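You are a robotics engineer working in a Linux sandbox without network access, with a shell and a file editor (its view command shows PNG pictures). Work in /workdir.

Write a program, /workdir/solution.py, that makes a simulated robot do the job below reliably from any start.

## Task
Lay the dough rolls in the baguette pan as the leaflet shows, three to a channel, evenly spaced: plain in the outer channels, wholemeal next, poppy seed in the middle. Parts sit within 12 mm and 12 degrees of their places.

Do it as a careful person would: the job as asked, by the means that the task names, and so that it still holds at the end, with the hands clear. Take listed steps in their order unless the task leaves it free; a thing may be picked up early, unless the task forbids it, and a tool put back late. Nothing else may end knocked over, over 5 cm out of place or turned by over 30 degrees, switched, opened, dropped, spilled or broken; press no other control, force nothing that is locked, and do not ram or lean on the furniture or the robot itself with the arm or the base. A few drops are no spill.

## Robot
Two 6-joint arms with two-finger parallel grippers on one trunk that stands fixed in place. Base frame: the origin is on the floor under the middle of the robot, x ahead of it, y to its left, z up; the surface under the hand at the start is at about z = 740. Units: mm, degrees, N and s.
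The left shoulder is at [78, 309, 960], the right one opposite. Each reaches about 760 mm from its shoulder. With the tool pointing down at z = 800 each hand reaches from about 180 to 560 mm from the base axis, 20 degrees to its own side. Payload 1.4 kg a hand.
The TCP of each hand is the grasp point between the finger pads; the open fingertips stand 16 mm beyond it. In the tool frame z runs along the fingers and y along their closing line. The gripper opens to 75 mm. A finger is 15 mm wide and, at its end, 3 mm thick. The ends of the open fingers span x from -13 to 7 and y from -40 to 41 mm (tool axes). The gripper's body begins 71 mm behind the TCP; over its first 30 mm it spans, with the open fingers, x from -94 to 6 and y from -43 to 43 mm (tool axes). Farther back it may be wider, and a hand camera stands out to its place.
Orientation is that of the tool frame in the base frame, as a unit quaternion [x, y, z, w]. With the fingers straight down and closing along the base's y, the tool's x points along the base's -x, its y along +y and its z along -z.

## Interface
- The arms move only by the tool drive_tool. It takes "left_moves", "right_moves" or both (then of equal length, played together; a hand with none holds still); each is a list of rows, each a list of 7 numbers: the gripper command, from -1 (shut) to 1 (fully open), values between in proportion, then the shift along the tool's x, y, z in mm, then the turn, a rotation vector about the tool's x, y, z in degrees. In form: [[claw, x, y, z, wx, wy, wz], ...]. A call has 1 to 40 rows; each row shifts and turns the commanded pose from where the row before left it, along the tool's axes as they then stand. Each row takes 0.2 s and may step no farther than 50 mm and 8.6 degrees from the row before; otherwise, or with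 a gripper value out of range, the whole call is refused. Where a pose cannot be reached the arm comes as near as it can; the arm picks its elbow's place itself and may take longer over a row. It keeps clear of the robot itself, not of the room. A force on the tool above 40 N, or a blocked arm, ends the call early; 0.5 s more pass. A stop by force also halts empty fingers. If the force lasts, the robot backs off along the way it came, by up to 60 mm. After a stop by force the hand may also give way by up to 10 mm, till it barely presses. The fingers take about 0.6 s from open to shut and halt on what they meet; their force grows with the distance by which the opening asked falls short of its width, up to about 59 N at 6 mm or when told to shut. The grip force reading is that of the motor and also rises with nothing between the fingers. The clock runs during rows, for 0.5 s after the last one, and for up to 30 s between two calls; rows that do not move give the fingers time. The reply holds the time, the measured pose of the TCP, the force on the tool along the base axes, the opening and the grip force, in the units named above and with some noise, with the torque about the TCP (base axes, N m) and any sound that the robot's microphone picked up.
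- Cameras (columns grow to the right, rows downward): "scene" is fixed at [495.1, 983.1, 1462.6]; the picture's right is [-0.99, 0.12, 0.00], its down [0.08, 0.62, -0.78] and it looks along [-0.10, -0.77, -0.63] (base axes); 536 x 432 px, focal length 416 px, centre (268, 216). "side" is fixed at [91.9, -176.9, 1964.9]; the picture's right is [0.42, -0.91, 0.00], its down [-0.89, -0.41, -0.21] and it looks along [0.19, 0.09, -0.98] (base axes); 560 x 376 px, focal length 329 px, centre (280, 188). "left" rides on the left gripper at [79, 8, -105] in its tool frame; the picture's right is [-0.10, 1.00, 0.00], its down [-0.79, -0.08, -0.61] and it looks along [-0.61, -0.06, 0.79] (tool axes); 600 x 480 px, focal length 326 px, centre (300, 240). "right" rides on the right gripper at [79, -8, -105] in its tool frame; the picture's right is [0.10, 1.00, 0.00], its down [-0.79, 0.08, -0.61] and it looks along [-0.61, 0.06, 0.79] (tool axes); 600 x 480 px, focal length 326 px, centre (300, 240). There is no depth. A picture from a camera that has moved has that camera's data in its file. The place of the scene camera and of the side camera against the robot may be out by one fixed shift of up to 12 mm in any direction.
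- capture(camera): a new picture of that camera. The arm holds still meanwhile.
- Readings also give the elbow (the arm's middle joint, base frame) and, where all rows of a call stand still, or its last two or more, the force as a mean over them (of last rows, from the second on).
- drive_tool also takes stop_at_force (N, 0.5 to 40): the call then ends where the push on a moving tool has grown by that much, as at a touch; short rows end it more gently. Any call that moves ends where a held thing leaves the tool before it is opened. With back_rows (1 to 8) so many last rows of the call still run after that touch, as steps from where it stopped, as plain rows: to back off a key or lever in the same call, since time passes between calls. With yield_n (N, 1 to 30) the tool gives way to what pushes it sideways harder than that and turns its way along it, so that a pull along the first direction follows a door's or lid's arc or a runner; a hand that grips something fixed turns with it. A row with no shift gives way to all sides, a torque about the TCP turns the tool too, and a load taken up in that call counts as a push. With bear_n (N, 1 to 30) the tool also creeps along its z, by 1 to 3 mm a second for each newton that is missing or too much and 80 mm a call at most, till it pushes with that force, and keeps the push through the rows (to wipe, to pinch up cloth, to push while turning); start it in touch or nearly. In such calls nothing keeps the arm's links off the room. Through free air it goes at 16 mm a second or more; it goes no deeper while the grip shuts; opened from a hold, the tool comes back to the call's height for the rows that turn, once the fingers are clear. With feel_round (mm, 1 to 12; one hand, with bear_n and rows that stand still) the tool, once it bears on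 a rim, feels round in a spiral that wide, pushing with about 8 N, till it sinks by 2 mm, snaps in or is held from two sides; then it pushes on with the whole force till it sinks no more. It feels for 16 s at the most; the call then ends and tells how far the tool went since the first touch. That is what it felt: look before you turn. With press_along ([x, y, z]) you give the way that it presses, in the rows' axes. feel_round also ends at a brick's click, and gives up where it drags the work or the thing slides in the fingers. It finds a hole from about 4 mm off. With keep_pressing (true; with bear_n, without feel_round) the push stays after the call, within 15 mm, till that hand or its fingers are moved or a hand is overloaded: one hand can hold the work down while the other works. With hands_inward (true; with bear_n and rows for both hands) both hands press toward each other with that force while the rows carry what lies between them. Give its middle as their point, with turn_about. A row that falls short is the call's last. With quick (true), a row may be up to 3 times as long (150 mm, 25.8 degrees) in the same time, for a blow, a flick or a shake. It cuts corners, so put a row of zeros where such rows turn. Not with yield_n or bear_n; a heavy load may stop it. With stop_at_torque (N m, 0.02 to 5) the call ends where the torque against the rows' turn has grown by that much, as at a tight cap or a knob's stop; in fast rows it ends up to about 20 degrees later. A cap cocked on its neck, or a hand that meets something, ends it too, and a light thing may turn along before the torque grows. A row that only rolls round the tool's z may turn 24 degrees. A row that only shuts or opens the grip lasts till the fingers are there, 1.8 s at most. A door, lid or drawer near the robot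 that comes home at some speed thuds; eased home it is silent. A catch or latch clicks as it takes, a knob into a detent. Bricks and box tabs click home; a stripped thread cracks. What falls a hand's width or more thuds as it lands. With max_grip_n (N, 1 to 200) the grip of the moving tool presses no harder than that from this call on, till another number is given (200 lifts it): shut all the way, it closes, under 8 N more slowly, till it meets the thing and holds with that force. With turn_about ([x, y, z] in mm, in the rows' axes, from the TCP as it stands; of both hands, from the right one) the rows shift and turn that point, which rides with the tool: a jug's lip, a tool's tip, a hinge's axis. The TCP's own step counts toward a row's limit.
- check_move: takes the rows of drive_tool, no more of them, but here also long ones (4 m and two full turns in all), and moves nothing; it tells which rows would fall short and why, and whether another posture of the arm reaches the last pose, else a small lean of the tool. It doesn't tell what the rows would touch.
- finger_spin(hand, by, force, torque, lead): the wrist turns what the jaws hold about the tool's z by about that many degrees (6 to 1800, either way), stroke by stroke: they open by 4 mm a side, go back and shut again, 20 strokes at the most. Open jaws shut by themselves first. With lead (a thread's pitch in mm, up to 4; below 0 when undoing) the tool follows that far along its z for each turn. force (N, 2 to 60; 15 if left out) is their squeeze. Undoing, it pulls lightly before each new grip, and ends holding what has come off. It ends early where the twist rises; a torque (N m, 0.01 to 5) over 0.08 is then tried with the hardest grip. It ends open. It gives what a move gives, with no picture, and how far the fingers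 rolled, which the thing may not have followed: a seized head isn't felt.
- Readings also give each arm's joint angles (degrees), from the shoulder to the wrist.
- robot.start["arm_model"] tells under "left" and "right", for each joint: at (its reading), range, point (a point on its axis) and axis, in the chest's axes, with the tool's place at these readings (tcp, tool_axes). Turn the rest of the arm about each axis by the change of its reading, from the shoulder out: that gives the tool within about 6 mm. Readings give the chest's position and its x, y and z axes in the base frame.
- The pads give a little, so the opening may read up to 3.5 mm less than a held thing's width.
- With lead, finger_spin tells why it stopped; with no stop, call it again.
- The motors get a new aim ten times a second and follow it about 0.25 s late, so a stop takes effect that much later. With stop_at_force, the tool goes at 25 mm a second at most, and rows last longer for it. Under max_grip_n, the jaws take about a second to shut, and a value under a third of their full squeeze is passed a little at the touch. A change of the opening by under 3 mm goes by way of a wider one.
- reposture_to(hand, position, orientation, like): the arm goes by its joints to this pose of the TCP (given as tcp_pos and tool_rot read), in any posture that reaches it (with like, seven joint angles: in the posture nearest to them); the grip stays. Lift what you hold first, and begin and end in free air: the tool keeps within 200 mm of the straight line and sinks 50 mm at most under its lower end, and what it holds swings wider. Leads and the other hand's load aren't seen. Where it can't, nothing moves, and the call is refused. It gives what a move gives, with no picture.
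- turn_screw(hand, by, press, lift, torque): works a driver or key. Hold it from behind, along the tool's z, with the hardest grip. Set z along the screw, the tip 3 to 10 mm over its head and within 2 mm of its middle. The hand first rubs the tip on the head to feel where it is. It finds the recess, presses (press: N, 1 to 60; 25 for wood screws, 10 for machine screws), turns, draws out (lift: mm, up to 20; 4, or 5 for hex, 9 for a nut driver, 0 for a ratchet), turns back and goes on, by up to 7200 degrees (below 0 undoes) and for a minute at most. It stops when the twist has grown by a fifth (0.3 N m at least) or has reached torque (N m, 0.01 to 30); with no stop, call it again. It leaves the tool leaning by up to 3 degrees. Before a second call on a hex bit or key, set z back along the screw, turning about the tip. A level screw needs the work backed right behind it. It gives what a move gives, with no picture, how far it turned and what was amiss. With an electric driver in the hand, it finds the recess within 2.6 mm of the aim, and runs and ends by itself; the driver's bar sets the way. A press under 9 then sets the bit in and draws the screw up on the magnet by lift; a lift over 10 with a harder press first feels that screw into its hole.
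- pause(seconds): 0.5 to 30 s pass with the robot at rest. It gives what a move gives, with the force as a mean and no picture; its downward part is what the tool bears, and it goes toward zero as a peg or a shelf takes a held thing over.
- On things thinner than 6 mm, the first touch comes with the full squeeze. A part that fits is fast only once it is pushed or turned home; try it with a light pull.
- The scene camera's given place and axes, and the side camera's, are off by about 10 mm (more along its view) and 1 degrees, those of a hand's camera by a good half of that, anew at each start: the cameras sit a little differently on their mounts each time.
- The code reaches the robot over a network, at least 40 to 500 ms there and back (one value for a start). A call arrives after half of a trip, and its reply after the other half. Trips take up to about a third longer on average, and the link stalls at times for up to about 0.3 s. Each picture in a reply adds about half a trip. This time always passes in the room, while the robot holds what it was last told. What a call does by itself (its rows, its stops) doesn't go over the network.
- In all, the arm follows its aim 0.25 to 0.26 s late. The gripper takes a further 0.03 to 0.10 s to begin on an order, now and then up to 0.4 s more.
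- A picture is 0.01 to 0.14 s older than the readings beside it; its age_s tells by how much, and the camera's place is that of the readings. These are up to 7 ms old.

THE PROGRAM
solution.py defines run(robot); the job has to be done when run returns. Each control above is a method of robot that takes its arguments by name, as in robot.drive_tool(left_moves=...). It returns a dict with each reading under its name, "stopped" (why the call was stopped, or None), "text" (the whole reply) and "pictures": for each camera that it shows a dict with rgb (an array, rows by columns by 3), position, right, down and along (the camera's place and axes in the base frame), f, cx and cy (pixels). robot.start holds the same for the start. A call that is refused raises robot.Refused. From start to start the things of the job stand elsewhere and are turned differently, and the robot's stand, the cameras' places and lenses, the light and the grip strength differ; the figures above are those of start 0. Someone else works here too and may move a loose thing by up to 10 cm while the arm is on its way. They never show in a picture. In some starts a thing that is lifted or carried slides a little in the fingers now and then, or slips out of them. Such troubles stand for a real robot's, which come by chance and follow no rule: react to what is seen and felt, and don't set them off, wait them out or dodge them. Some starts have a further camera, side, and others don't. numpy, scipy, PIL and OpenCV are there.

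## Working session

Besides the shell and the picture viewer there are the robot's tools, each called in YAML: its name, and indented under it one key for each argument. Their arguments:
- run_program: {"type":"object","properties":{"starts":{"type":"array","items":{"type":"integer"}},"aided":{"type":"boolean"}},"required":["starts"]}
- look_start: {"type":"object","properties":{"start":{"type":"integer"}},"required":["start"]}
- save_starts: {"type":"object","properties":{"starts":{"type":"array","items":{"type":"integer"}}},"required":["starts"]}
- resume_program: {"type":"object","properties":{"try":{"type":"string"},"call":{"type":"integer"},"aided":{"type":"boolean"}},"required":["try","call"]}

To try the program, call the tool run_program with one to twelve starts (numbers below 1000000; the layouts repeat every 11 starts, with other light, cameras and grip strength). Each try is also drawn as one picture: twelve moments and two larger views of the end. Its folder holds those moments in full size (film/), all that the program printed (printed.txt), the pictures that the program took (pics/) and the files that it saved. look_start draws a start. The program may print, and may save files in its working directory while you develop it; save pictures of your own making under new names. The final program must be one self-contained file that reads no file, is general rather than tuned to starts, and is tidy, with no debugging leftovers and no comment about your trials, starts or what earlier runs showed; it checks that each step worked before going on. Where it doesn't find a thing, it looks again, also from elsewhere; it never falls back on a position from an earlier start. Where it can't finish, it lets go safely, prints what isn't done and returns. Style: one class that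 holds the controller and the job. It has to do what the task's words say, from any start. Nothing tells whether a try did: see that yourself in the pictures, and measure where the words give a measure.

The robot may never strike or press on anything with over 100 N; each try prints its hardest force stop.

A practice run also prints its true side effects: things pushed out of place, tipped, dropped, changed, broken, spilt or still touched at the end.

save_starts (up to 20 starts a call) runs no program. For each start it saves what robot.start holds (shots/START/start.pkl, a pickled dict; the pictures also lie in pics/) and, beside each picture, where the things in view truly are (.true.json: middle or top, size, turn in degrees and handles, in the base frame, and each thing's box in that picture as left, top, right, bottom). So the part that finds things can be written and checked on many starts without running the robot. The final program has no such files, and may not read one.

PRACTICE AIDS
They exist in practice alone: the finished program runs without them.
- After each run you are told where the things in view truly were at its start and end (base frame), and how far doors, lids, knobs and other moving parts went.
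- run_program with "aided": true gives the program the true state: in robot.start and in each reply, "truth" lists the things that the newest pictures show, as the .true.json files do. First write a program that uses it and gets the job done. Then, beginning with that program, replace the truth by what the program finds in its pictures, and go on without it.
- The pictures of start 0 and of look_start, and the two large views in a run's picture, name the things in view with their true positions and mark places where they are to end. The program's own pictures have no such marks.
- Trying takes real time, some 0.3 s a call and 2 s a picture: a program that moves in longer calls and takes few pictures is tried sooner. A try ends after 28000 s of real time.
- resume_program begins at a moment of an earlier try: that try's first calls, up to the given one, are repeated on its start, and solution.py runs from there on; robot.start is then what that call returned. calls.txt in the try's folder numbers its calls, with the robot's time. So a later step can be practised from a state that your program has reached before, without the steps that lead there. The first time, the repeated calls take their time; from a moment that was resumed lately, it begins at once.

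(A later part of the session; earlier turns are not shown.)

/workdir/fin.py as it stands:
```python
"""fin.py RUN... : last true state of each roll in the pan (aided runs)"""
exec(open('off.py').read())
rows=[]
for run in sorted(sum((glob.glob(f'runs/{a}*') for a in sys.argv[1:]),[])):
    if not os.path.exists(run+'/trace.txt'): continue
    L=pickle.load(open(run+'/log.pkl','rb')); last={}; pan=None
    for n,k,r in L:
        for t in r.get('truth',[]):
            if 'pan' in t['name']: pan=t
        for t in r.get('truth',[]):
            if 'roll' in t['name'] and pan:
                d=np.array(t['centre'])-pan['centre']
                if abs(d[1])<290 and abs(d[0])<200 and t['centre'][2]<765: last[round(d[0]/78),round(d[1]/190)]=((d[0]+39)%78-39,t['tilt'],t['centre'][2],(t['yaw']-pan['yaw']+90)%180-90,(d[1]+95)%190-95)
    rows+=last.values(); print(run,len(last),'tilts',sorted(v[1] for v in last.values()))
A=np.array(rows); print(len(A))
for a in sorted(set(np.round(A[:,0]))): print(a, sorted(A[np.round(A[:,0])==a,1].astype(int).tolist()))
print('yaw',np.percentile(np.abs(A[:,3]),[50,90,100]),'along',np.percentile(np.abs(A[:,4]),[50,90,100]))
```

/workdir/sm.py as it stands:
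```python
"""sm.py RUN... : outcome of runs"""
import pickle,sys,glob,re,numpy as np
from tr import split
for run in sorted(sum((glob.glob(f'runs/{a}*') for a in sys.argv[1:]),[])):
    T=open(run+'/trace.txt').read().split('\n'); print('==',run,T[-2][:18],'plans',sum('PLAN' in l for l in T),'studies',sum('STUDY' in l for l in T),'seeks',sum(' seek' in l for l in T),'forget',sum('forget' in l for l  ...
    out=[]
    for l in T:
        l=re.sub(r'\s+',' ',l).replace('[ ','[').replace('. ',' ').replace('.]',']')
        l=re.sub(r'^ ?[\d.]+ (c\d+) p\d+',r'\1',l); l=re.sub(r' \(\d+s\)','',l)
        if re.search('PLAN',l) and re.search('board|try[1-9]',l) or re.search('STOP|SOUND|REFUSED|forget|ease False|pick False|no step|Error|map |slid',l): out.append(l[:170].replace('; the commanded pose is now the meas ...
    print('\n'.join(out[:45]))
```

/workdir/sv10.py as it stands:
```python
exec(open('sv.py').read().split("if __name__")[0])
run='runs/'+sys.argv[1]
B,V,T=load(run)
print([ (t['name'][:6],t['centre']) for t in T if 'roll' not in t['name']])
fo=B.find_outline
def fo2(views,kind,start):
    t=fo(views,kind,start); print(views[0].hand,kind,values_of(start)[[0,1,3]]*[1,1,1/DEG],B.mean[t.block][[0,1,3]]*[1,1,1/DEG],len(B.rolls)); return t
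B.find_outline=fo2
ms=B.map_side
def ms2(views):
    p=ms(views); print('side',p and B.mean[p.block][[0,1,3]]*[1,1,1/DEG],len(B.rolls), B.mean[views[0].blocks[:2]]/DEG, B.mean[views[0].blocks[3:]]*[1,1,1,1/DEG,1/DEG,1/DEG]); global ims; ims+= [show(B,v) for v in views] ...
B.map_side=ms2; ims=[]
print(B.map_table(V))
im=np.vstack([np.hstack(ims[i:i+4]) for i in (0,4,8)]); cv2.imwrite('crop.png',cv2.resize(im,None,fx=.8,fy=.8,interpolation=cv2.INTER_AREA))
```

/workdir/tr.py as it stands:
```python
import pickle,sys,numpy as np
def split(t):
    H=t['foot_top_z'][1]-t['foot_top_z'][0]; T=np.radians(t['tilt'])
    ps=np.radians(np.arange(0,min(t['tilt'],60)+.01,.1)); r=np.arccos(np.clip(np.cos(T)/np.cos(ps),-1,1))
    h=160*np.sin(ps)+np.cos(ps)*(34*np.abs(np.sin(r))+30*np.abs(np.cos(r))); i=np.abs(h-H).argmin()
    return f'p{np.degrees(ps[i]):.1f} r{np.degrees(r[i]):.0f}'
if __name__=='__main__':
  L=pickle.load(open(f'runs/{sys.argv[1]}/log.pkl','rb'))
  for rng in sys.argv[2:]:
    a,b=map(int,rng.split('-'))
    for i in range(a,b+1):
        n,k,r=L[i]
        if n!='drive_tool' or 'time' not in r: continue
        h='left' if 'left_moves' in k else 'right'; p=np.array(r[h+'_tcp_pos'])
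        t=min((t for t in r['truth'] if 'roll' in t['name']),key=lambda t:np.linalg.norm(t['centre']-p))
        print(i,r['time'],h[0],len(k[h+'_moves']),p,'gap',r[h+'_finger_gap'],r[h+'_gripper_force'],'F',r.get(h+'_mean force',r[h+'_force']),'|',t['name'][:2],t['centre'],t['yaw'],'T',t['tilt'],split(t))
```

```bash
cd /workdir; cut -c1-200 runs/033_start3/trace.txt | head -40; python3 fin.py 033 | grep runs| cut -c1-200; python3 st4.py 033 | tail -4; for n in 0 7; do python3 sm.py 033_start$n | grep -v "no step\|try0" | cut -c1-200; done
```

```text
  44.5 c26 p12 map pan [328.7  45.9] y0.0 true [330.0, 45.0, 757.0] rolls 13
  75.1 c29 p13   look l n13 [fi100 wh80* pa100] wh[ 676. -294.  754.] y127 p-1 t0(0.25) |err[0.7 0.5 0.7] y-0 T3
  85.2 c34 p13   ease True miss[ 1.9 -0.2  2.3] [416.7  45.7 778.3] lean0 pitch-0 F[ 5.2 -4.4 -0.6]
  89.5 c35 p13   pressed T31 at [666.0, 326.0, 756.0] tool [444.2  40.5 785.6] F[-11.1   2.4   9.2]
  92.2 c36 p13   pressed T31 at [666.0, 326.0, 756.0] tool [452.3  41.1 786.1] F[-14.3   2.3   9.2]
Traceback (most recent call last):
  File "solution.py", line 1999, in g
    try: return f(self, *a)
                ~^^^^^^^^^^
  File "solution.py", line 1819, in make_room
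    self.slide_pan(self.nearer_hand(self.pose_of(self.pan)), way)
    ~~~~~~~~~~~~~~^^^^^^^^^^^^^^^^^^^^^^^^^^^^^^^^^^^^^^^^^^^^^^^
  File "solution.py", line 1956, in g
    t0 = _time.process_time(); r = f(self, *a, **k); self.took = _time.process_time() - t0
                                   ~^^^^^^^^^^^^^^^
  File "solution.py", line 1835, in slide_pan
    if not self.drive(hand, [self.joints_for(hand, fingers_at(23 + beyond, 12))], 4):
           ~~~~~~~~~~^^^^^^^^^^^^^^^^^^^^^^^^^^^^^^^^^^^^^^^^^^^^^^^^^^^^^^^^^^^^^^^
  File "solution.py", line 1956, in g
    t0 = _time.process_time(); r = f(self, *a, **k); self.took = _time.process_time() - t0
                                   ~^^^^^^^^^^^^^^^
  File "solution.py", line 1261, in drive
    return self.aim_along(hand, path, stride, rest)
           ~~~~~~~~~~~~~~^^^^^^^^^^^^^^^^^^^^^^^^^^
  File "solution.py", line 1266, in aim_along
    return self.send(hand, rows_along(hand, path, claw, stride) + [[claw, 0, 0, 0, 0, 0, 0]] * rest)
                           ~~~~~~~~~~^^^^^^^^^^^^^^^^^^^^^^^^^^
  File "solution.py", line 120, in rows_along
    steps = np.array([step_between(a, b) for a, b in zip(poses, poses[1:])])
                      ~~~~~~~~~~~~^^^^^^
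  File "solution.py", line 58, in step_between
    return np.r_[step[:3, 3], Rotation.from_matrix(step[:3, :3]).as_rotvec(degrees=True)]
                              ~~~~~~~~~~~~~~~~~~~~^^^^^^^^^^^^^^
  File "scipy/spatial/transform/_rotation.pyx", line 1159, in scipy.spatial.transform._rotation.Rotation.from_matrix
numpy.linalg.LinAlgError: SVD did not converge
runs/033_start0 15 tilts [2, 2, 2, 3, 3, 3, 3, 3, 4, 4, 4, 6, 6, 9, 11]
runs/033_start2 15 tilts [2, 2, 2, 2, 3, 5, 5, 5, 6, 6, 6, 8, 8, 8, 10]
runs/033_start3 0 tilts []
runs/033_start4 15 tilts [2, 2, 2, 3, 3, 3, 3, 3, 3, 4, 4, 6, 9, 11, 69]
runs/033_start7 15 tilts [2, 2, 2, 3, 4, 5, 6, 6, 7, 7, 7, 9, 10, 12, 13]
lean 0 39 [2.3 3.1 3.9 3.9] [2, 2, 2, 2, 2, 2, 2, 2, 2, 2, 2, 2, 2, 2, 2, 3, 3, 3, 3, 3, 3, 3, 3, 4, 4, 4, 5, 5, 5, 6, 6, 6, 6, 6, 7, 7, 7, 9, 13]
lean 2 19 [3.1 4.1 5.7 5.7] [2, 2, 2, 3, 3, 3, 4, 4, 4, 6, 6, 6, 6, 8, 8, 10, 10, 10, 12]
lean 6 3 [2.3 3.  5.3 5.3] [3, 4, 9]
lean 12 0 nan []
== runs/033_start0 1299.9 c639 p169 e plans 24 studies 27 seeks 2 forget 1 All rolls lie in their places.
c26 map pan [381.1 -9.7] y0.2 true [380.0, -5.0, 757.0] rolls 15
c199 PLAN left po[560 433 766] y179 p-0 t0(0.92) |err[1.4 5.9 0.8] y-0 T3 -> 6 try1 cost3.3 s14 lean-0 pitch-8 depth-1.2 gap55 slide0 elbow47
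c325 PLAN right wh[442 -443 766] y176 p-0 t0(0.97) |err[1.1 -4.9 0.2] y-1 T1 -> 10 try1 cost1.1 s-12 lean-0 pitch0 depth-1.2 gap55 slide0 elbow75
 STOP call 358 stopped in row 1 (left hand): the force on the tool passed its limit at 40 N (the readings are from after the stop); the commanded pose is now the measured
c363 pick False gap 55.5
c363 PLAN left wh[729 326 754] y66 p6 t32(0.98) |err[2.2 7.3 -0.3] y-1 T31 -> board try1 cost35.6 s-2 lean32 pitch1 depth4.0 gap55 slide4 elbow39
c395 PLAN left wh[540 435 767] y125 p4 t0(0.30) |err[-0.2 5.5 0.1] y0 T31 -> board try2 cost30.8 s14 lean-4 pitch-12 depth4.0 gap55 slide0 elbow51
c421 PLAN left wh[565 429 766] y-179 p-0 t0(0.95) |err[0.6 8.6 0.9] y-0 T1 -> 11 try3 cost4.3 s4 lean-4 pitch-16 depth0.3 gap55 slide0 elbow58
c511 PLAN left wh[461 172 757] y88 p0 t-0(0.97) |err[1.1 -0.9 -2 ] y1 T3 -> 3 try1 cost4.0 s-12 lean4 pitch-0 depth-1.2 gap55 slide8 elbow90
c540 forget po[379 179 755] y89 p-2 t-0(0.92) |err[0 1.4 -4.3] y0 T8
c552 PLAN left po[377 153 763] y83 p2 t0(0.10) |err[-1.9 -24.7 3.5] y-6 T8 -> board try2 cost39.7 s0 lean-8 pitch-2 depth4.0 gap55 slide7 elbow100
c582 PLAN left po[381 428 766] y-177 p-0 t0(0.91) |err[0.3 5.1 0.8] y-0 T3 -> board try3 cost5.0 s0 lean8 pitch0 depth4.0 gap55 slide0 elbow105
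c600 PLAN left po[396 423 765] y-178 p0 t0(0.92) |err[-0 3.4 -0.1] y0 T3 -> 6 try4 cost2.2 s-2 lean-4 pitch8 depth-1.2 gap55 slide0 elbow86
== runs/033_start7 1799.1 c760 p229 e plans 30 studies 43 seeks 24 forget 12 All rolls lie in their places.
c26 map pan [377.5 94.3] y-0.1 true [380.0, 95.0, 757.0] rolls 12
 STOP call 65 stopped in row 4 (right hand): the held thing left the tool 
c67 forget pl[0 0 17] y0 p-8 t-180(0.98) |err[-228.9 367 -748.3] y87 T1
 STOP call 78 stopped in row 6 (right hand): the held thing left the tool 
c80 forget pl[1 0 17] y0 p-8 t180(0.99) |err[-228.2 367 -748.7] y87 T1
c84 forget pl[742 -332 754] y84 p-1 t0(0.19) |err[-4.6 -0.4 0.8] y-1 T143
c102 forget wh[290 -255 758] y173 p8 t-0(0.10) |err[-55 100.3 -7 ] y82 T1
c104 forget wh[227 -367 766] y93 p0 t-0(0.99) |err[-1.7 0.2 0.2] y-0 T1
c104 PLAN right pl[342 -354 766] y90 p0 t0(0.78) |err[-2.5 0.6 0.3] y-1 T1 -> board try1 cost28.1 s46 lean28 pitch-7 depth4.0 gap49 slide3 elbow98
c123 forget po[403 -357 766] y90 p0 t0(1.00) |err[-13.6 2 0.2] y19 T1
c123 forget wh[462 -349 765] y92 p0 t-0(0.99) |err[-7.3 -1.3 0.1] y19 T3
c131 forget pl[310 -369 766] y91 p0 t-0(0.85) |err[-0.6 -0.1 0.4] y0 T1
c135 PLAN right pl[509 -348 765] y-91 p-0 t0(0.92) |err[-0.6 -0.5 0.1] y-0 T1 -> 1 try2 cost3.5 s36 lean0 pitch-0 depth0.3 gap52 slide0 elbow73
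 STOP call 166 stopped in row 7 (left hand): the held thing left the tool 
c168 forget pl[-11 0 19] y180 p-8 t-180(0.98) |err[-239.5 367 -746.8] y87 T1
c319 pick False gap 52.2
c319 PLAN left po[694 541 755] y94 p1 t28(0.83) |err[-1.8 -2.4 1.9] y-1 T1 -> board try1 cost39.5 s-41 lean-32 pitch-12 depth-0.5 gap52 slide11 elbow37
 STOP call 326 stopped in row 1 (left hand): the held thing left the tool 
c331 pick False gap 52.2
c331 PLAN left po[709 543 758] y95 p2 t28(0.79) |err[-1.8 -2.2 5.1] y-2 T3 -> board try2 cost43.0 s-30 lean-36 pitch-23 depth4.0 gap46 slide0 elbow40
c366 forget wh[483 454 761] y12 p-8 t0(0.10) |err[78.6 -99 -4.3] y-79 T3
c368 PLAN left po[562 568 766] y-24 p-1 t40(0.54) |err[-1.6 0.5 1.2] y0 T1 -> board try3 cost23.5 s10 lean16 pitch-9 depth4.0 gap55 slide0 elbow38
c400 PLAN left po[517 557 767] y95 p0 t0(0.74) |err[2.1 1.2 1.6] y-0 T1 -> board try4 cost17.0 s-2 lean-4 pitch8 depth4.0 gap55 slide0 elbow49
c415 ease False miss[0.8 -10.6 72.8] [524.3 546.5 848.4] lean-4 pitch8 F[-9.5 -2.6 -1.8]
c417 PLAN left po[524 549 766] y95 p0 t0(0.77) |err[2.2 0.6 0.4] y0 T3 -> 8 try5 cost3.2 s-2 lean0 pitch8 depth1.8 gap55 slide0 elbow57
c501 PLAN left pl[406 553 766] y91 p-0 t-0(0.94) |err[2.4 0.3 0.5] y0 T3 -> 12 try1 cost2.9 s-12 lean4 pitch-0 depth0.3 gap55 slide0 elbow75
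 STOP call 522 stopped in row 1 (left hand): the force on the tool passed its limit at 41 N (the readings are from after the stop); the commanded pose is now the measured
c530 forget pl[311 -370 766] y91 p0 t0(0.88) |err[-0.3 -1.3 0.6] y0 T1
c536 PLAN right pl[309 -370 766] y91 p1 t-0(0.77) |err[-2.5 -1 0.9] y0 T1 -> board try1 cost8.2 s0 lean4 pitch-1 depth4.0 gap55 slide0 elbow137
numpy/_core/fromnumeric.py:3860: RuntimeWarning: Mean of empty slice.
  return _methods._mean(a, axis=axis, dtype=dtype,
numpy/_core/_methods.py:144: RuntimeWarning: invalid value encountered in scalar divide
  ret = ret.dtype.type(ret / rcount)
```

```bash
cd /workdir && python3 sv10.py 033_start0; grep "look l" runs/033_start0/trace.txt | grep -o "pa[0-9]*" | tr '\n' ' '; echo;  grep "look r" runs/033_start0/trace.txt | grep -o "pa[0-9]*" | tr '\n' ' '; tail -2 runs/033_start0/trace.txt
```

```text
[('five c', [380.0, -5.0, 757.0])]
left pan [400.  -5.   3.] [376.   -4.1  -0.2] 8
left board [432.3 435.7  -0.2] [442.1 424.9   3. ] 8
side [380.7 -16.3   0.3] 8 [[ 0.6  0.7 -0.5  1.2  2.8  1.8]
 [ 0.   0.5  0.3  1.  -0.7  0. ]] [[ 2.6  2.3 -0.1  0.  -1.2  0.2]
 [-3.5 -2.3 -1.5  0.5  0.5 -0. ]]
right pan [395.   5.   0.] [383.4  -2.4  -0.4] 15
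right board [ 435.5 -442.8   -0.4] [ 430.4 -433.9   -4.3] 15
side [383.4  -5.    0.1] 15 [[ 0.3  0.1 -0.1 -0.3  1.4  2.3]
 [ 0.   0.4  0.5  0.8 -0.7  0. ]] [[-0.2  0.8  0.3  0.  -0.6 -0.1]
 [ 0.6 -1.1 11.8  0.1  0.1 -0. ]]
True
pa94 pa50 pa100 pa70 pa52 pa25 pa57 pa27 pa59 pa65 pa0 pa0 pa31 pa81 pa29 pa0 pa15 pa38 pa90 pa32 pa29 pa61 pa88 pa41 pa61 pa50 pa91 pa0 pa23 pa69 pa0 pa94 pa14 pa54 pa0 pa0 pa5 pa6 pa6 pa0 pa80 pa75 pa50 pa26 pa52 pa44 pa50 pa79 pa63 pa61 pa43 pa100 pa0 pa31 pa100 pa63 pa100 pa100 pa100 pa100 pa53 pa61 pa47 pa100 pa43 pa60 pa26 pa41 pa20 pa33 pa100 pa100 pa12 pa19 pa5 pa35 pa16 pa97 pa61 pa100 pa100 pa100 pa100 pa5 pa23 pa95 pa52 
pa81 pa83 pa68 pa58 pa77 pa87 pa83 pa69 pa43 pa58 pa59 pa58 pa62 pa100 pa94 pa83 pa85 pa100 pa94 pa70 pa67 pa80 pa96 pa52 pa55 pa64 pa57 pa29 pa81 pa97 1293.8 c638 p169 no step (0s); rolls 15 todo []
1299.9 c639 p169 estimated offsets 0:[ 2.  -0.2] 1:[-0.8  2.3] 2:[3.5 0.8] 3:[-0.6 -1.1] 4:[1.8 5.2] 5:[ 1.6 -4.1] 6:[0.4 0.6] 7:[-2.2 -2.3] 8:[ 1.3 -0.6] 9:[-1.6 -2.1] 10:[-1.4 -1.5] 11:[1.2 3.3] 12:[-2.2 -1.5] 13:[-2.2  0.4] 14:[-1.6 -2. ]
```

View /workdir/crop.png

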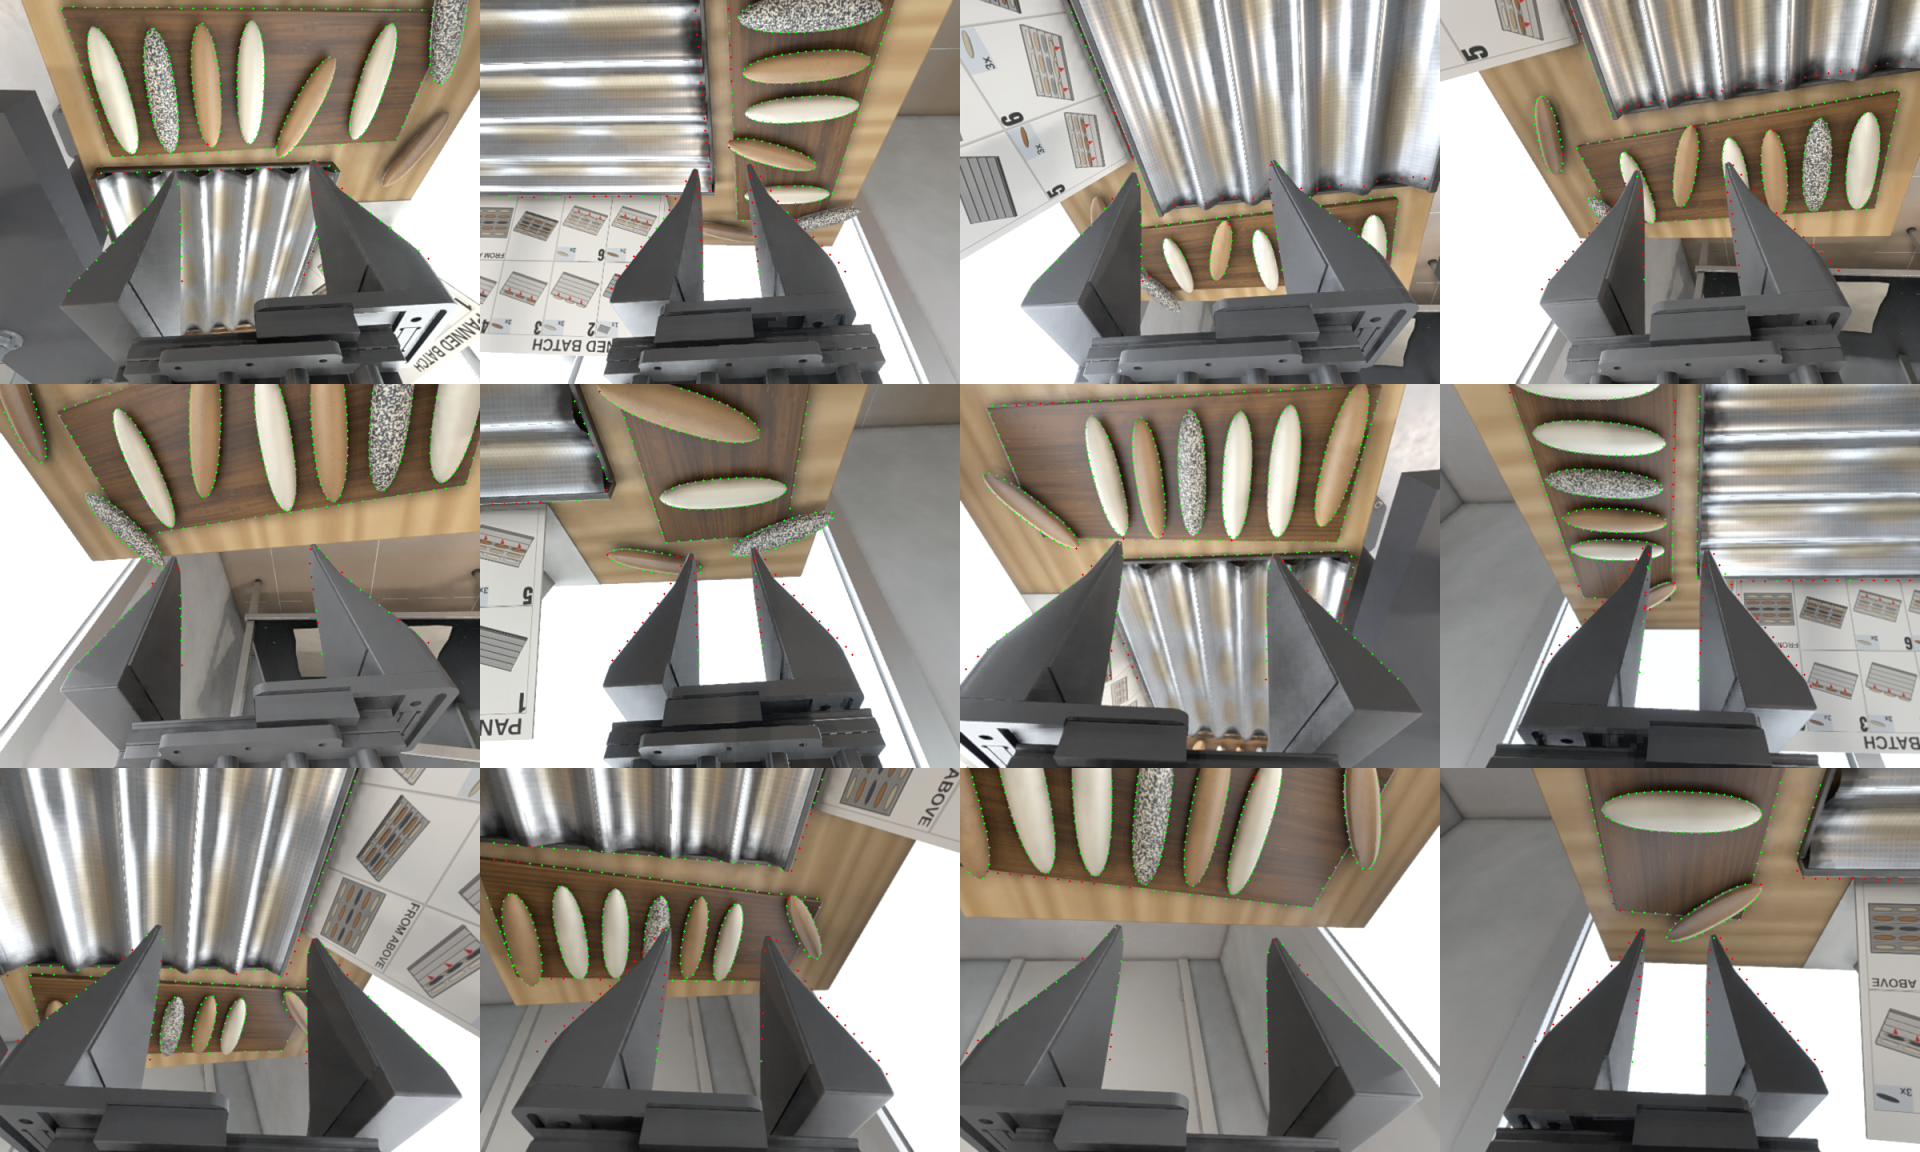

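```bash
cd /workdir && ls && wc -l src/* && cat build.sh && cat ed.py
```

```text
arm.py
bench.pkl
build.sh
cal.py
cal2.py
cal3.py
cam.py
cam2.py
cam3.py
cam4.py
cam5.py
cams7.pkl
col.pkl
crop.png
crop.py
d1.py
d2.py
d3.py
db.py
dv.py
e1.py
e20.py
e21.py
e22.py
e23.py
e24.py
e25.py
e26.py
e27.py
e28.py
e29.py
e30.py
e31.py
e32.py
e33.py
e34.py
e35.py
e36.py
e37.py
e38.py
ed.py
ev.py
ev2.py
ev3.py
ev_018_start0.pkl
ev_018_start5.pkl
exp10.py
exp11.py
exp12.py
exp13.py
exp14.py
exp15.py
exp6.py
exp7.py
exp8.py
exp9.py
eyes.pkl
fin.py
final.py
fits.pkl
gp.py
hist.py
hz.py
jd.py
k1.py
k1_023_start1.pkl
k1_023_start3.pkl
k1_025_start12.pkl
k1_025_start17.pkl
k1_025_start19.pkl
k1_025_start21.pkl
k2.py
k3.py
lag.py
lag2.py
lag3.py
lag4.py
lag5.py
lay.png
lay.py
ld.py
lk.py
m.py
mos.py
o1.txt
o2.txt
off.py
old
pc.py
pics
pv.py
rd.py
rel.py
rel2.py
replay.py
runs
seat.py
seat2.py
seat3.py
see.py
shots
slides.py
sm.py
snap.py
snapfn.py
solution.py
src
st1.py
st2.py
st3.py
st4.py
start0
stats.pkl
stats0.pkl
stats6.pkl
sv.py
sv10.py
sv2.py
sv3.py
sv4.py
sv5.py
sv6.py
sv7.py
sv8.py
sv9.py
t_a.py
t_b.py
t_c.py
t_c2.py
t_d.py
t_e.py
t_f.py
t_fing.py
t_g.py
t_h.py
t_leaf.py
t_p.py
t_p2.py
t_plat.py
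t_q.py
t_s.py
t_shape.py
t_top.py
tcp.py
te.py
te2.py
te3.py
te4.py
te5.py
te6.py
te7.py
te_023_start1.pkl
te_023_start3.pkl
te_025_start12.pkl
te_025_start17.pkl
te_025_start19.pkl
te_025_start21.pkl
te_029_start29.pkl
te_029_start32.pkl
te_031_start1.pkl
te_031_start10.pkl
te_031_start5.pkl
te_031_start7.pkl
te_031_start8.pkl
tr.py
v
var1.py
where.py
x14.py
z.py
z2.py
   149 src/c1.py
   355 src/c2.py
   138 src/c3.py
    95 src/c4.py
   197 src/c5.py
   256 src/c6.py
   111 src/dev.py
    85 src/edge.py
   204 src/find.py
   127 src/geo.py
    11 src/log.py
     1 src/order
   123 src/plan.py
   108 src/shapes.py
    76 src/vis.py
  2036 total
#!/bin/bash
cd /workdir/src; cat $(for f in $(cat order); do echo $f.py; done) > ../final.py; cd ..
if [ "$1" = final ]; then cp final.py solution.py; else cat final.py src/dev.py $1 > solution.py; fi
python3 -c "import ast;ast.parse(open('solution.py').read())"
def sub(f,a,b,n=1):
    s=open('src/'+f.removesuffix('.py')+'.py').read(); assert s.count(a)>=1,(f,a); open('src/'+f.removesuffix('.py')+'.py','w').write(s.replace(a,b) if n==0 else s.replace(a,b,n))
def cut(f,start,end,new):
    s=open('src/'+f.removesuffix('.py')+'.py').read(); i=s.index(start); j=s.index(end,i+1) if end else len(s); open('src/'+f.removesuffix('.py')+'.py','w').write(s[:i]+new+s[j:])
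```

```bash
cd /workdir && cat src/geo.py src/vis.py src/shapes.py src/edge.py
```

```text
from contextlib import suppress
from itertools import product
from types import SimpleNamespace

import cv2
import numpy as np
from scipy.optimize import linear_sum_assignment
from scipy.spatial.transform import Rotation

X, Y, Z, YAW, PITCH, TILT = range(6)
DEG = np.pi / 180

# The arms. Joints: swing, shoulder, elbow, wrist pitch, wrist yaw, tool roll.
SIDES = {"left": 1.0, "right": -1.0}
SHOULDER = np.array([60.0, 300.0, 960.0])
SHOULDER_OUT, UPPER_ARM, FOREARM, WRIST, TOOL = 20.0, 264.0, (-60.0, 0.0, 245.0), 74.0, (44.0, 0.0, 166.3)
JOINT_LOW = np.array([-140, -80, 21, -84, -80, -110]) * DEG
JOINT_HIGH = np.array([140, 112, 170, 84, 80, 110]) * DEG
ELBOW, STEADY_ELBOW = 2, 33 * DEG
JOINT_PLAY = np.array([0.25, 0.3, 1.0, 0.8, 0.6, 0.87]) * DEG
LOADED_PLAY = np.array([0, 1.7, 0, 0.25, 0, 0]) * DEG


def shift(x=0.0, y=0.0, z=0.0):
    """Pure translations as 4 x 4 poses; like all the geometry here it broadcasts over arrays."""
    x, y, z = np.broadcast_arrays(x, y, z)
    pose = np.zeros(x.shape + (4, 4)) + np.eye(4)
    pose[..., X, 3], pose[..., Y, 3], pose[..., Z, 3] = x, y, z
    return pose


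def spin(axis, angle):
    """Pure rotations about a coordinate axis."""
    pose = np.zeros(np.shape(angle) + (4, 4)) + np.eye(4)
    i, j = (axis + 1) % 3, (axis + 2) % 3
    pose[..., i, i] = pose[..., j, j] = np.cos(angle)
    pose[..., j, i], pose[..., i, j] = np.sin(angle), -np.sin(angle)
    return pose


def pose_from(values):
    """The pose for [x, y, z, yaw, pitch, roll]."""
    x, y, z, yaw, pitch, roll = np.moveaxis(np.asarray(values, float), -1, 0)
    return shift(x, y, z) @ spin(Z, yaw) @ spin(Y, pitch) @ spin(X, roll)


def values_of(pose):
    return np.r_[pose[:3, 3], Rotation.from_matrix(pose[:3, :3]).as_euler("ZYX")]


def carry(pose, points):
    return points @ np.swapaxes(pose[..., :3, :3], -1, -2) + pose[..., None, :3, 3]


def step_between(start, end):
    """Shift and rotation vector (degrees) from one pose to another, in the axes of the first."""
    step = np.linalg.inv(start) @ end
    return np.r_[step[:3, 3], Rotation.from_matrix(step[:3, :3]).as_rotvec(degrees=True)]


def blend(start, end, share):
    step = step_between(start, end) * share
    pose = shift(*step[:3])
    pose[:3, :3] = Rotation.from_rotvec(step[3:], degrees=True).as_matrix()
    return start @ pose


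def pointing_down(yaw=0.0, lean=0.0, pitch=0.0):
    """The tool turned by yaw from straight down, then leant about its x and pitched about its y."""
    return spin(Z, yaw) @ spin(Y, np.pi) @ spin(X, lean) @ spin(Y, pitch)


def forward(hand, joints):
    q = np.moveaxis(joints, -1, 0)
    return (shift(*SHOULDER * [1, SIDES[hand], 1]) @ spin(Z, q[0]) @ shift(SHOULDER_OUT) @ spin(Y, q[1])
            @ shift(z=UPPER_ARM) @ spin(Y, q[2]) @ shift(*FOREARM) @ spin(Y, q[3]) @ shift(z=WRIST)
            @ spin(X, q[4]) @ spin(Z, q[5]) @ shift(*TOOL))


def inverse(hand, pose):
    """The joints for tool poses, NaN where the arm is too short."""
    x, y, z = np.moveaxis((pose @ shift(*-np.array(TOOL)))[..., :3, 3] - SHOULDER * [1, SIDES[hand], 1], -1, 0)
    swing = np.arctan2(y, x)
    m = spin(Z, -swing) @ pose
    pitch = np.arctan2(m[..., 0, 2], m[..., 2, 2]) % (2 * np.pi)
    out, up = np.hypot(x, y) - SHOULDER_OUT - WRIST * np.sin(pitch), z - WRIST * np.cos(pitch)
    fore = np.linalg.norm(FOREARM)
    cosine = (out ** 2 + up ** 2 - UPPER_ARM ** 2 - fore ** 2) / (2 * UPPER_ARM * fore)
    bend = np.arccos(np.where(np.abs(cosine) < 1, cosine, np.nan))
    shoulder = np.arctan2(out, up) - np.arctan2(fore * np.sin(bend), UPPER_ARM + fore * cosine)
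    elbow = bend - np.arctan2(FOREARM[X], FOREARM[Z])
    return np.stack([swing, shoulder, elbow, pitch - shoulder - elbow, -np.arcsin(np.clip(m[..., 1, 2], -1, 1)),
                     np.arctan2(m[..., 1, 0], m[..., 1, 1])], -1)


def joint_margin(joints):
    """How far the joints are from their nearest limit; negative where they are beyond it or NaN."""
    return np.nan_to_num(np.minimum(joints - JOINT_LOW, JOINT_HIGH - joints).min(-1), nan=-1.0)


def read_joints(hand, reply):
    angles, mirror = reply[hand + "_joint angles"], -SIDES[hand]
    return np.array([mirror * angles[0], angles[1], angles[3], angles[4], mirror * (angles[5] - 90),
                     mirror * angles[6]]) * DEG


def read_pose(hand, reply):
    pose = shift(*reply[hand + "_tcp_pos"])
    pose[:3, :3] = Rotation.from_quat(reply[hand + "_tool_rot"]).as_matrix()
    return pose


def rows_along(hand, path, claw, stride=45.0):
    """Rows for drive_tool that follow a list of joint sets, straight in joint space."""
    rows = []
    for start, end in zip(path, path[1:]):
        count = 1
        while True:
            poses = forward(hand, np.linspace(start, end, count + 1))
            steps = np.array([step_between(a, b) for a, b in zip(poses, poses[1:])])
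            excess = max(np.linalg.norm(steps[:, :3], axis=1).max() / stride,
                         np.linalg.norm(steps[:, 3:], axis=1).max() / 8.4)
            if excess <= 1:
                break
            count = max(count + 1, int(count * excess))
        rows += [[claw, *step] for step in steps.tolist()]
    return rows


def view_of(picture):
    """A picture made ready for measuring, with the camera's pose as the robot gives it."""
    eye = shift(*picture["position"])
    eye[:3, :3] = Rotation.from_matrix(np.array([picture[k] for k in ("right", "down", "along")]).T).as_matrix()
    return SimpleNamespace(rgb=cv2.GaussianBlur(picture["rgb"].astype(np.float32), (0, 0), 0.6), eye=eye,
                           focal=picture["f"], middle=np.array([picture["cx"], picture["cy"]]) - 0.5)


def project(view, points):
    """Pixels of points that are given in the camera's frame."""
    return points[..., :2] / np.maximum(points[..., 2:], 1.0) * view.focal + view.middle


def sample(image, pixels, outside=0):
    flat = pixels.reshape(len(pixels), -1, 2).astype(np.float32)
    if len(flat) > 30000:
        return np.concatenate([sample(image, part, outside) for part in np.array_split(pixels, 2)])
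    values = cv2.remap(image, flat, None, cv2.INTER_LINEAR, borderValue=(outside,) * 3)
    return values.reshape(pixels.shape[:-1] + image.shape[2:])


def hull_of(view, pose, piece):
    """The corners of a convex piece's outline, in its own frame, with their depths and pixels."""
    seen = carry(pose, piece)
    ahead = seen[:, Z] > 25
    if ahead.sum() < 3:
        return None
    pixels = project(view, seen[ahead])
    order = cv2.convexHull(pixels.astype(np.float32), returnPoints=False).ravel()
    return piece[ahead][order], seen[ahead][order, Z], pixels[order]


def paint(mask, pixels, rim=0):
    corners = np.round(pixels * 4).astype(np.int32)
    cv2.fillConvexPoly(mask, corners, 1, shift=2)
    if rim:
        cv2.polylines(mask, [corners], True, 1, 2 * rim, shift=2)


def stretches(hull, pitch=2.0, count=5):
    """Cuts an outline into short stretches of `count` pixels each.

    Returns each stretch's middle on the thing, and the pixels and outward normals along it."""
    corners, depths, pixels = (np.concatenate([a, a[:1]]) for a in hull)
    along = np.r_[0, np.cumsum(np.linalg.norm(np.diff(pixels, axis=0), axis=1))]
    total = max(int(along[-1] / pitch / count), 3) * count
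    at = (np.arange(total) + 0.5) * along[-1] / total
    table = np.c_[pixels, corners / depths[:, None], 1 / depths]
    table = np.stack([np.interp(at, along, column) for column in table.T], -1)
    tangents = np.roll(table[:, :2], -1, 0) - np.roll(table[:, :2], 1, 0)
    normals = tangents[:, ::-1] * [1, -1] / (np.linalg.norm(tangents, axis=1, keepdims=True) + 1e-9)
    points = (table[:, 2:5] / table[:, 5:])[count // 2::count]
    return points, table[:, :2].reshape(-1, count, 2), normals.reshape(-1, count, 2)


def cover(view, pose, pieces, hidden, rim=3):
    """Adds a thing to the mask of what is hidden; returns its pieces' outlines."""
    hulls = [hull for hull in (hull_of(view, pose, piece) for piece in pieces) if hull is not None]
    for hull in hulls:
        paint(hidden, hull[2], rim)
    return hulls


def outline(view, pose, pieces, hidden, pitch=2.0):
    """The stretches of a thing's outline, and which are in sight; the thing is then added to the mask."""
    hulls = cover(view, pose, pieces, hidden, rim=0)
    if not hulls:
        return np.zeros((0, 3)), np.zeros((0, 5, 2)), np.zeros((0, 5, 2)), np.zeros(0, bool)
    points, pixels, normals = (np.concatenate(parts) for parts in zip(*(stretches(hull, pitch) for hull in hulls)))
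    free = sample(hidden, np.round(pixels + 2 * normals), outside=1).max(1) == 0
    free &= np.all((pixels > 3) & (pixels < np.array(hidden.shape[::-1]) - 4), axis=(1, 2))
    for hull in hulls:
        paint(hidden, hull[2], rim=3)
    return points, pixels, normals, free


# ---- The things, each in its own frame. A roll's x is its axis; the pan's x runs across its channels.

TABLE = 740.0
KINDS = ("plain", "wholemeal", "poppy")
RECIPE = ("plain", "wholemeal", "poppy", "wholemeal", "plain")
PLACES_ALONG = (190.0, -190.0, 0.0)
ROLL_HALF, ROLL_WIDE, ROLL_HIGH, ROLL_ROUND, ROLL_FLAT = 80.0, 17.95, 16.7, 17.3, 13.3
PAN_HALF, PAN_BAR, PAN_RAIL, PAN_FLOOR, CHANNEL, CHANNEL_RADIUS = (205.0, 301.0), 9.0, 32.0, 6.0, 78.0, 43.0
BOARD_HALF, BOARD_TOP, BOARD_BESIDE_PAN = (237.5, 94.0), 12.0, (55.0, 440.0)
LEAFLET_FOOT, LEAFLET_HALF, LEAFLET_SLOPE, LEAFLET_TOP = 220.0, 235.0, 1.5, 320.0
PLATFORM = np.array([[-120.0, -430.0, 782.0], [153.0, 430.0, 893.0]])
GUARD_MARGIN, FLANK_FOOT = 14.0, 4.6

# A finger, section by section: z in the tool frame, the two ends of its width along x, its thickness.
FINGER = np.array([[16, 3.5, -6.5, 1.2], [12, 7, -9, 2.2], [-2, 7, -21, 5], [-20, 6.5, -36, 10.2],
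                   [-52, 6, -80, 24], [-71, 2, -94, 26]])
FINGERTIP = FINGER[0, 0]


def grid(*axes):
    return np.stack(np.meshgrid(*axes, indexing="ij"), -1).reshape(-1, len(axes)).astype(float)


def span(half, count=13):
    return np.linspace(-half, half, count)


def girth(along):
    """A roll's thickness at a place along its axis, as a share of that at its middle."""
    return (1 - np.minimum(np.abs(along) / ROLL_HALF, 1) ** 2.6) ** 0.555


def roll_skin(along, wide=ROLL_WIDE, high=ROLL_HIGH):
    """Rings of points round a roll: ellipses with a flat underside."""
    around, size = np.arange(48) * np.pi / 24, girth(along)[:, None]
    return np.stack(np.broadcast_arrays(along[:, None], wide * size * np.cos(around),
                                        np.maximum(high * size * np.sin(around), -ROLL_FLAT)), -1)


def cross_sections(along, tilts):
    """Rings round a roll that lies at each of these tilts, as y and z; the soft dough flattens where it rests.

    They are taken as round, since only the flat side tells the tilt reliably."""
    _, y, z = np.moveaxis(carry(spin(X, tilts)[:, None], roll_skin(along, ROLL_ROUND, ROLL_ROUND)), -1, 0)
    return np.stack([y, np.maximum(z, -ROLL_FLAT - 1.5 * np.sin(tilts)[:, None, None] ** 2)], -1)


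def pan_height(across):
    off_middle = (across + CHANNEL / 2) % CHANNEL - CHANNEL / 2
    sheet = PAN_FLOOR + CHANNEL_RADIUS - np.sqrt(CHANNEL_RADIUS ** 2 - off_middle ** 2)
    return np.where(np.abs(across) > 2.5 * CHANNEL, PAN_RAIL, sheet)


def pan_guard(across):
    """How high fingers have to stay over the pan: its flanks stop them sooner than the bare curve would."""
    off_middle = np.abs((across + CHANNEL / 2) % CHANNEL - CHANNEL / 2)
    return np.maximum(pan_height(across), np.minimum(off_middle - FLANK_FOOT, PAN_RAIL - 1))


def over_pan(points):
    return np.all(np.abs(points[..., :2]) < PAN_HALF, axis=-1)


def behind_pan(points, eye):
    """Which points the pan hides from an eye, all in the pan's frame."""
    rays = points[:, None] + (eye - points)[:, None] * np.geomspace(0.02, 0.95, 90)[:, None]
    return (over_pan(rays) & (rays[..., Z] < pan_height(rays[..., X]) + 1.5)).any(1)


def behind_leaflet(leaflet, points, eyes):
    """For each eye, which points the leaning sheet of the leaflet hides from it."""
    points, eyes = carry(np.linalg.inv(leaflet), points), carry(np.linalg.inv(leaflet), eyes[..., None, :])
    behind, before = points @ [LEAFLET_SLOPE, 0, -1], eyes @ [-LEAFLET_SLOPE, 0, 1]
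    share = behind / np.maximum(behind + before, 1e-6)
    y, z = (points[:, axis] + share * (eyes[..., axis] - points[:, axis]) for axis in (Y, Z))
    return (behind > 0) & (before > 0) & (np.abs(y) < LEAFLET_HALF - 12) & (z < LEAFLET_TOP)


def pieces_of(kind):
    """Convex pieces, as clouds of points, that make up a thing's outline."""
    if kind in KINDS:
        return [roll_skin(ROLL_HALF * np.cos(np.linspace(0, np.pi, 41))).reshape(-1, 3)]
    if kind == "board":
        return [grid(span(BOARD_HALF[X]), span(BOARD_HALF[Y]), [0, BOARD_TOP])]
    width, length = PAN_HALF
    pieces = [grid(span(width), span(length), [0, PAN_BAR])]
    pieces += [grid([side * 2.5 * CHANNEL, side * width], span(length), [0, PAN_RAIL]) for side in (1, -1)]
    for ridge in np.arange(-1.5, 2) * CHANNEL:
        for flanks in ([-9, -1, 1, 9], [-23, -9, 9, 23]):
            corners = grid(ridge + np.array(flanks), span(length - 6))
            pieces.append(np.c_[corners, pan_height(corners[:, X])])
    return pieces


def finger_pieces(gap):
    pieces = []
    for side in (1, -1):
        rings = [np.array([[front, gap / 2, z], [front, gap / 2 + thick, z], [back, gap / 2, z],
                           [back, gap / 2 + min(thick, 2 + thick / 2), z]]) * [1, side, 1]
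                 for z, front, back, thick in FINGER]
        pieces += [np.r_[a, b] for a, b in zip(rings, rings[1:])]
    return pieces


def gripper_body(gap):
    return grid(np.linspace(-94, 6, 6), span(max(46, gap / 2 + 27), 7), [-101, -57])


def ramp(values, low, high):
    return np.clip((values - low) / (high - low), 0, 1)


def warmth_of(colour):
    return (colour[..., 0] - colour[..., 2]) / (colour.sum(-1) + 20)


def redness_of(colour):
    return 3 * (colour @ np.float32([1, -2, 1])) / (colour.sum(-1) + 20)


def edge_scores(view, kind, pixels, normals, reach):
    """How much each pixel step along the normals, from -reach to reach, looks like the rim of such a thing."""
    steps = np.arange(-reach - 9, reach + 10) + 0.4 * (kind == "poppy")
    strips = sample(view.rgb, pixels[:, :, None] + normals[:, :, None] * steps[:, None])
    colour, grain = strips.mean(1), strips.mean(-1).std(1)

    def band(values, first, last):
        return sum(values[:, 9 + step:][:, :2 * reach + 1] for step in range(first, last + 1)) / (last + 1 - first)

    def rise(values):
        return 2 * (band(values, 1, 2) - band(values, -2, -1))

    level = band(colour.mean(-1), -7, 7) / 2 + colour.mean((1, 2))[:, None] / 2 + 25
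    light, warmth = rise(colour.mean(-1)) / level, rise(colour[..., 0] - colour[..., 2]) / level
    warm_inside, warm_outside = (ramp(warmth_of(band(colour, *ends)), 0.06, 0.12) for ends in ((-9, -2), (2, 7)))
    speckled = ramp(band(grain, -9, -2) / np.minimum(level, band(colour.mean(-1), -9, -2) + 25), 0.03, 0.06)
    lighter, warmer = np.maximum(light, 0), np.maximum(warmth, 0)
    near_reds, far_reds = (redness_of(band(colour, -last, -first)) - redness_of(band(colour, first, last))
                           for first, last in ((1, 3), (2, 7)))
    if kind == "pan":
        dark_inside = ramp(band(colour.mean(-1), -5, -2) / view.grey, 1.6, 1.1)
        scores = (5 * warmer * warm_outside + lighter * np.maximum(1.5 * (reach < 10), 2.5 * dark_inside))
        scores *= 1 - 0.7 * warm_inside
    elif kind == "board":
        scores = (3 * np.maximum(light + warmth / 2, 0) + 12 * np.maximum(near_reds - 0.01, 0)) * ramp(far_reds, 0, 0.04)
        scores *= warm_inside * warm_outside
    elif kind == "fingers":
        scores = 4 * np.hypot(lighter, warmer)
    elif kind == "poppy":
        scores = speckled * (20 * np.maximum(rise(warmth_of(strips).mean(1)), 0) + 1.5 * np.abs(light)
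                             + 4 * np.maximum(-rise(grain), 0) / level)
    elif kind == "plain":
        scores = 6 * np.hypot(light, 1.5 * warmth) * (1 - 0.85 * warm_inside) * (1 - 0.8 * speckled)
    else:
        scores = (6 * np.hypot(light, 1.5 * warmth) * (0.35 + 0.65 * ramp(np.abs(far_reds), 0.01, 0.035))
                  + 20 * np.maximum(np.abs(near_reds) - 0.015, 0)) * (0.3 + 0.7 * warm_inside) * (1 - 0.8 * speckled)
    return np.log1p(scores)


def nearest_edges(scores, spread):
    """The best edge on each profile near its middle: its offset in pixels and its strength."""
    reach = scores.shape[1] // 2
    offsets = np.arange(1 - reach, reach)
    before, here, after = scores[:, :-2], scores[:, 1:-1], scores[:, 2:]
    weighted = here * (here >= before) * (here >= after) * np.exp(-0.5 * (offsets / spread) ** 2)
    rows, best = np.arange(len(scores)), weighted.argmax(1)
    before, here, after = before[rows, best], here[rows, best], after[rows, best]
    fine = np.clip((after - before) / (2 * (2 * here - before - after) + 1e-6), -0.5, 0.5)
    return offsets[best] + fine, np.where(weighted[rows, best] > 0, here, 0.0)


def likeliest_shift(scores, effects, rng):
    """Random search for the unit-normal error whose `effects` (pixels a profile) put most profiles on edges."""
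    reach = scores.shape[1] // 2
    rows = np.arange(len(scores))
    _, strengths, axes = np.linalg.svd(effects, full_matrices=False)
    axes = axes[:max(int((strengths > 0.7 * np.sqrt(len(scores))).sum()), 1)]
    effects = effects @ axes.T
    sizes = np.sqrt((effects ** 2).mean(0))
    blur = max(np.linalg.norm(sizes) / 3, 1.5)
    tries = np.r_[np.zeros((1, len(axes))), rng.normal(size=(1500, len(axes))) * 1.2]
    while True:
        soft = cv2.GaussianBlur(cv2.dilate(scores, np.ones((1, 2 * int(blur / 2) + 1))), (0, 1), blur / 2)
        soft = np.pad(soft - soft.mean(1, keepdims=True), ((0, 0), (1, 1)))
        columns = np.clip(np.round(tries @ effects.T).astype(int) + reach + 1, 0, 2 * reach + 2)
        merit = 0.4 * soft[rows, columns].sum(1) - 0.5 * (tries ** 2).sum(1)
        tries = tries[np.argsort(-merit)[:25]]
        if blur <= 1.5:
            return tries[0] @ axes
        tries = np.r_[tries, tries.repeat(24, 0) + rng.normal(size=(600, len(axes))) * np.minimum(blur / 2 / sizes, 0.6)]
        blur = max(blur * 0.6, 1.5)
```

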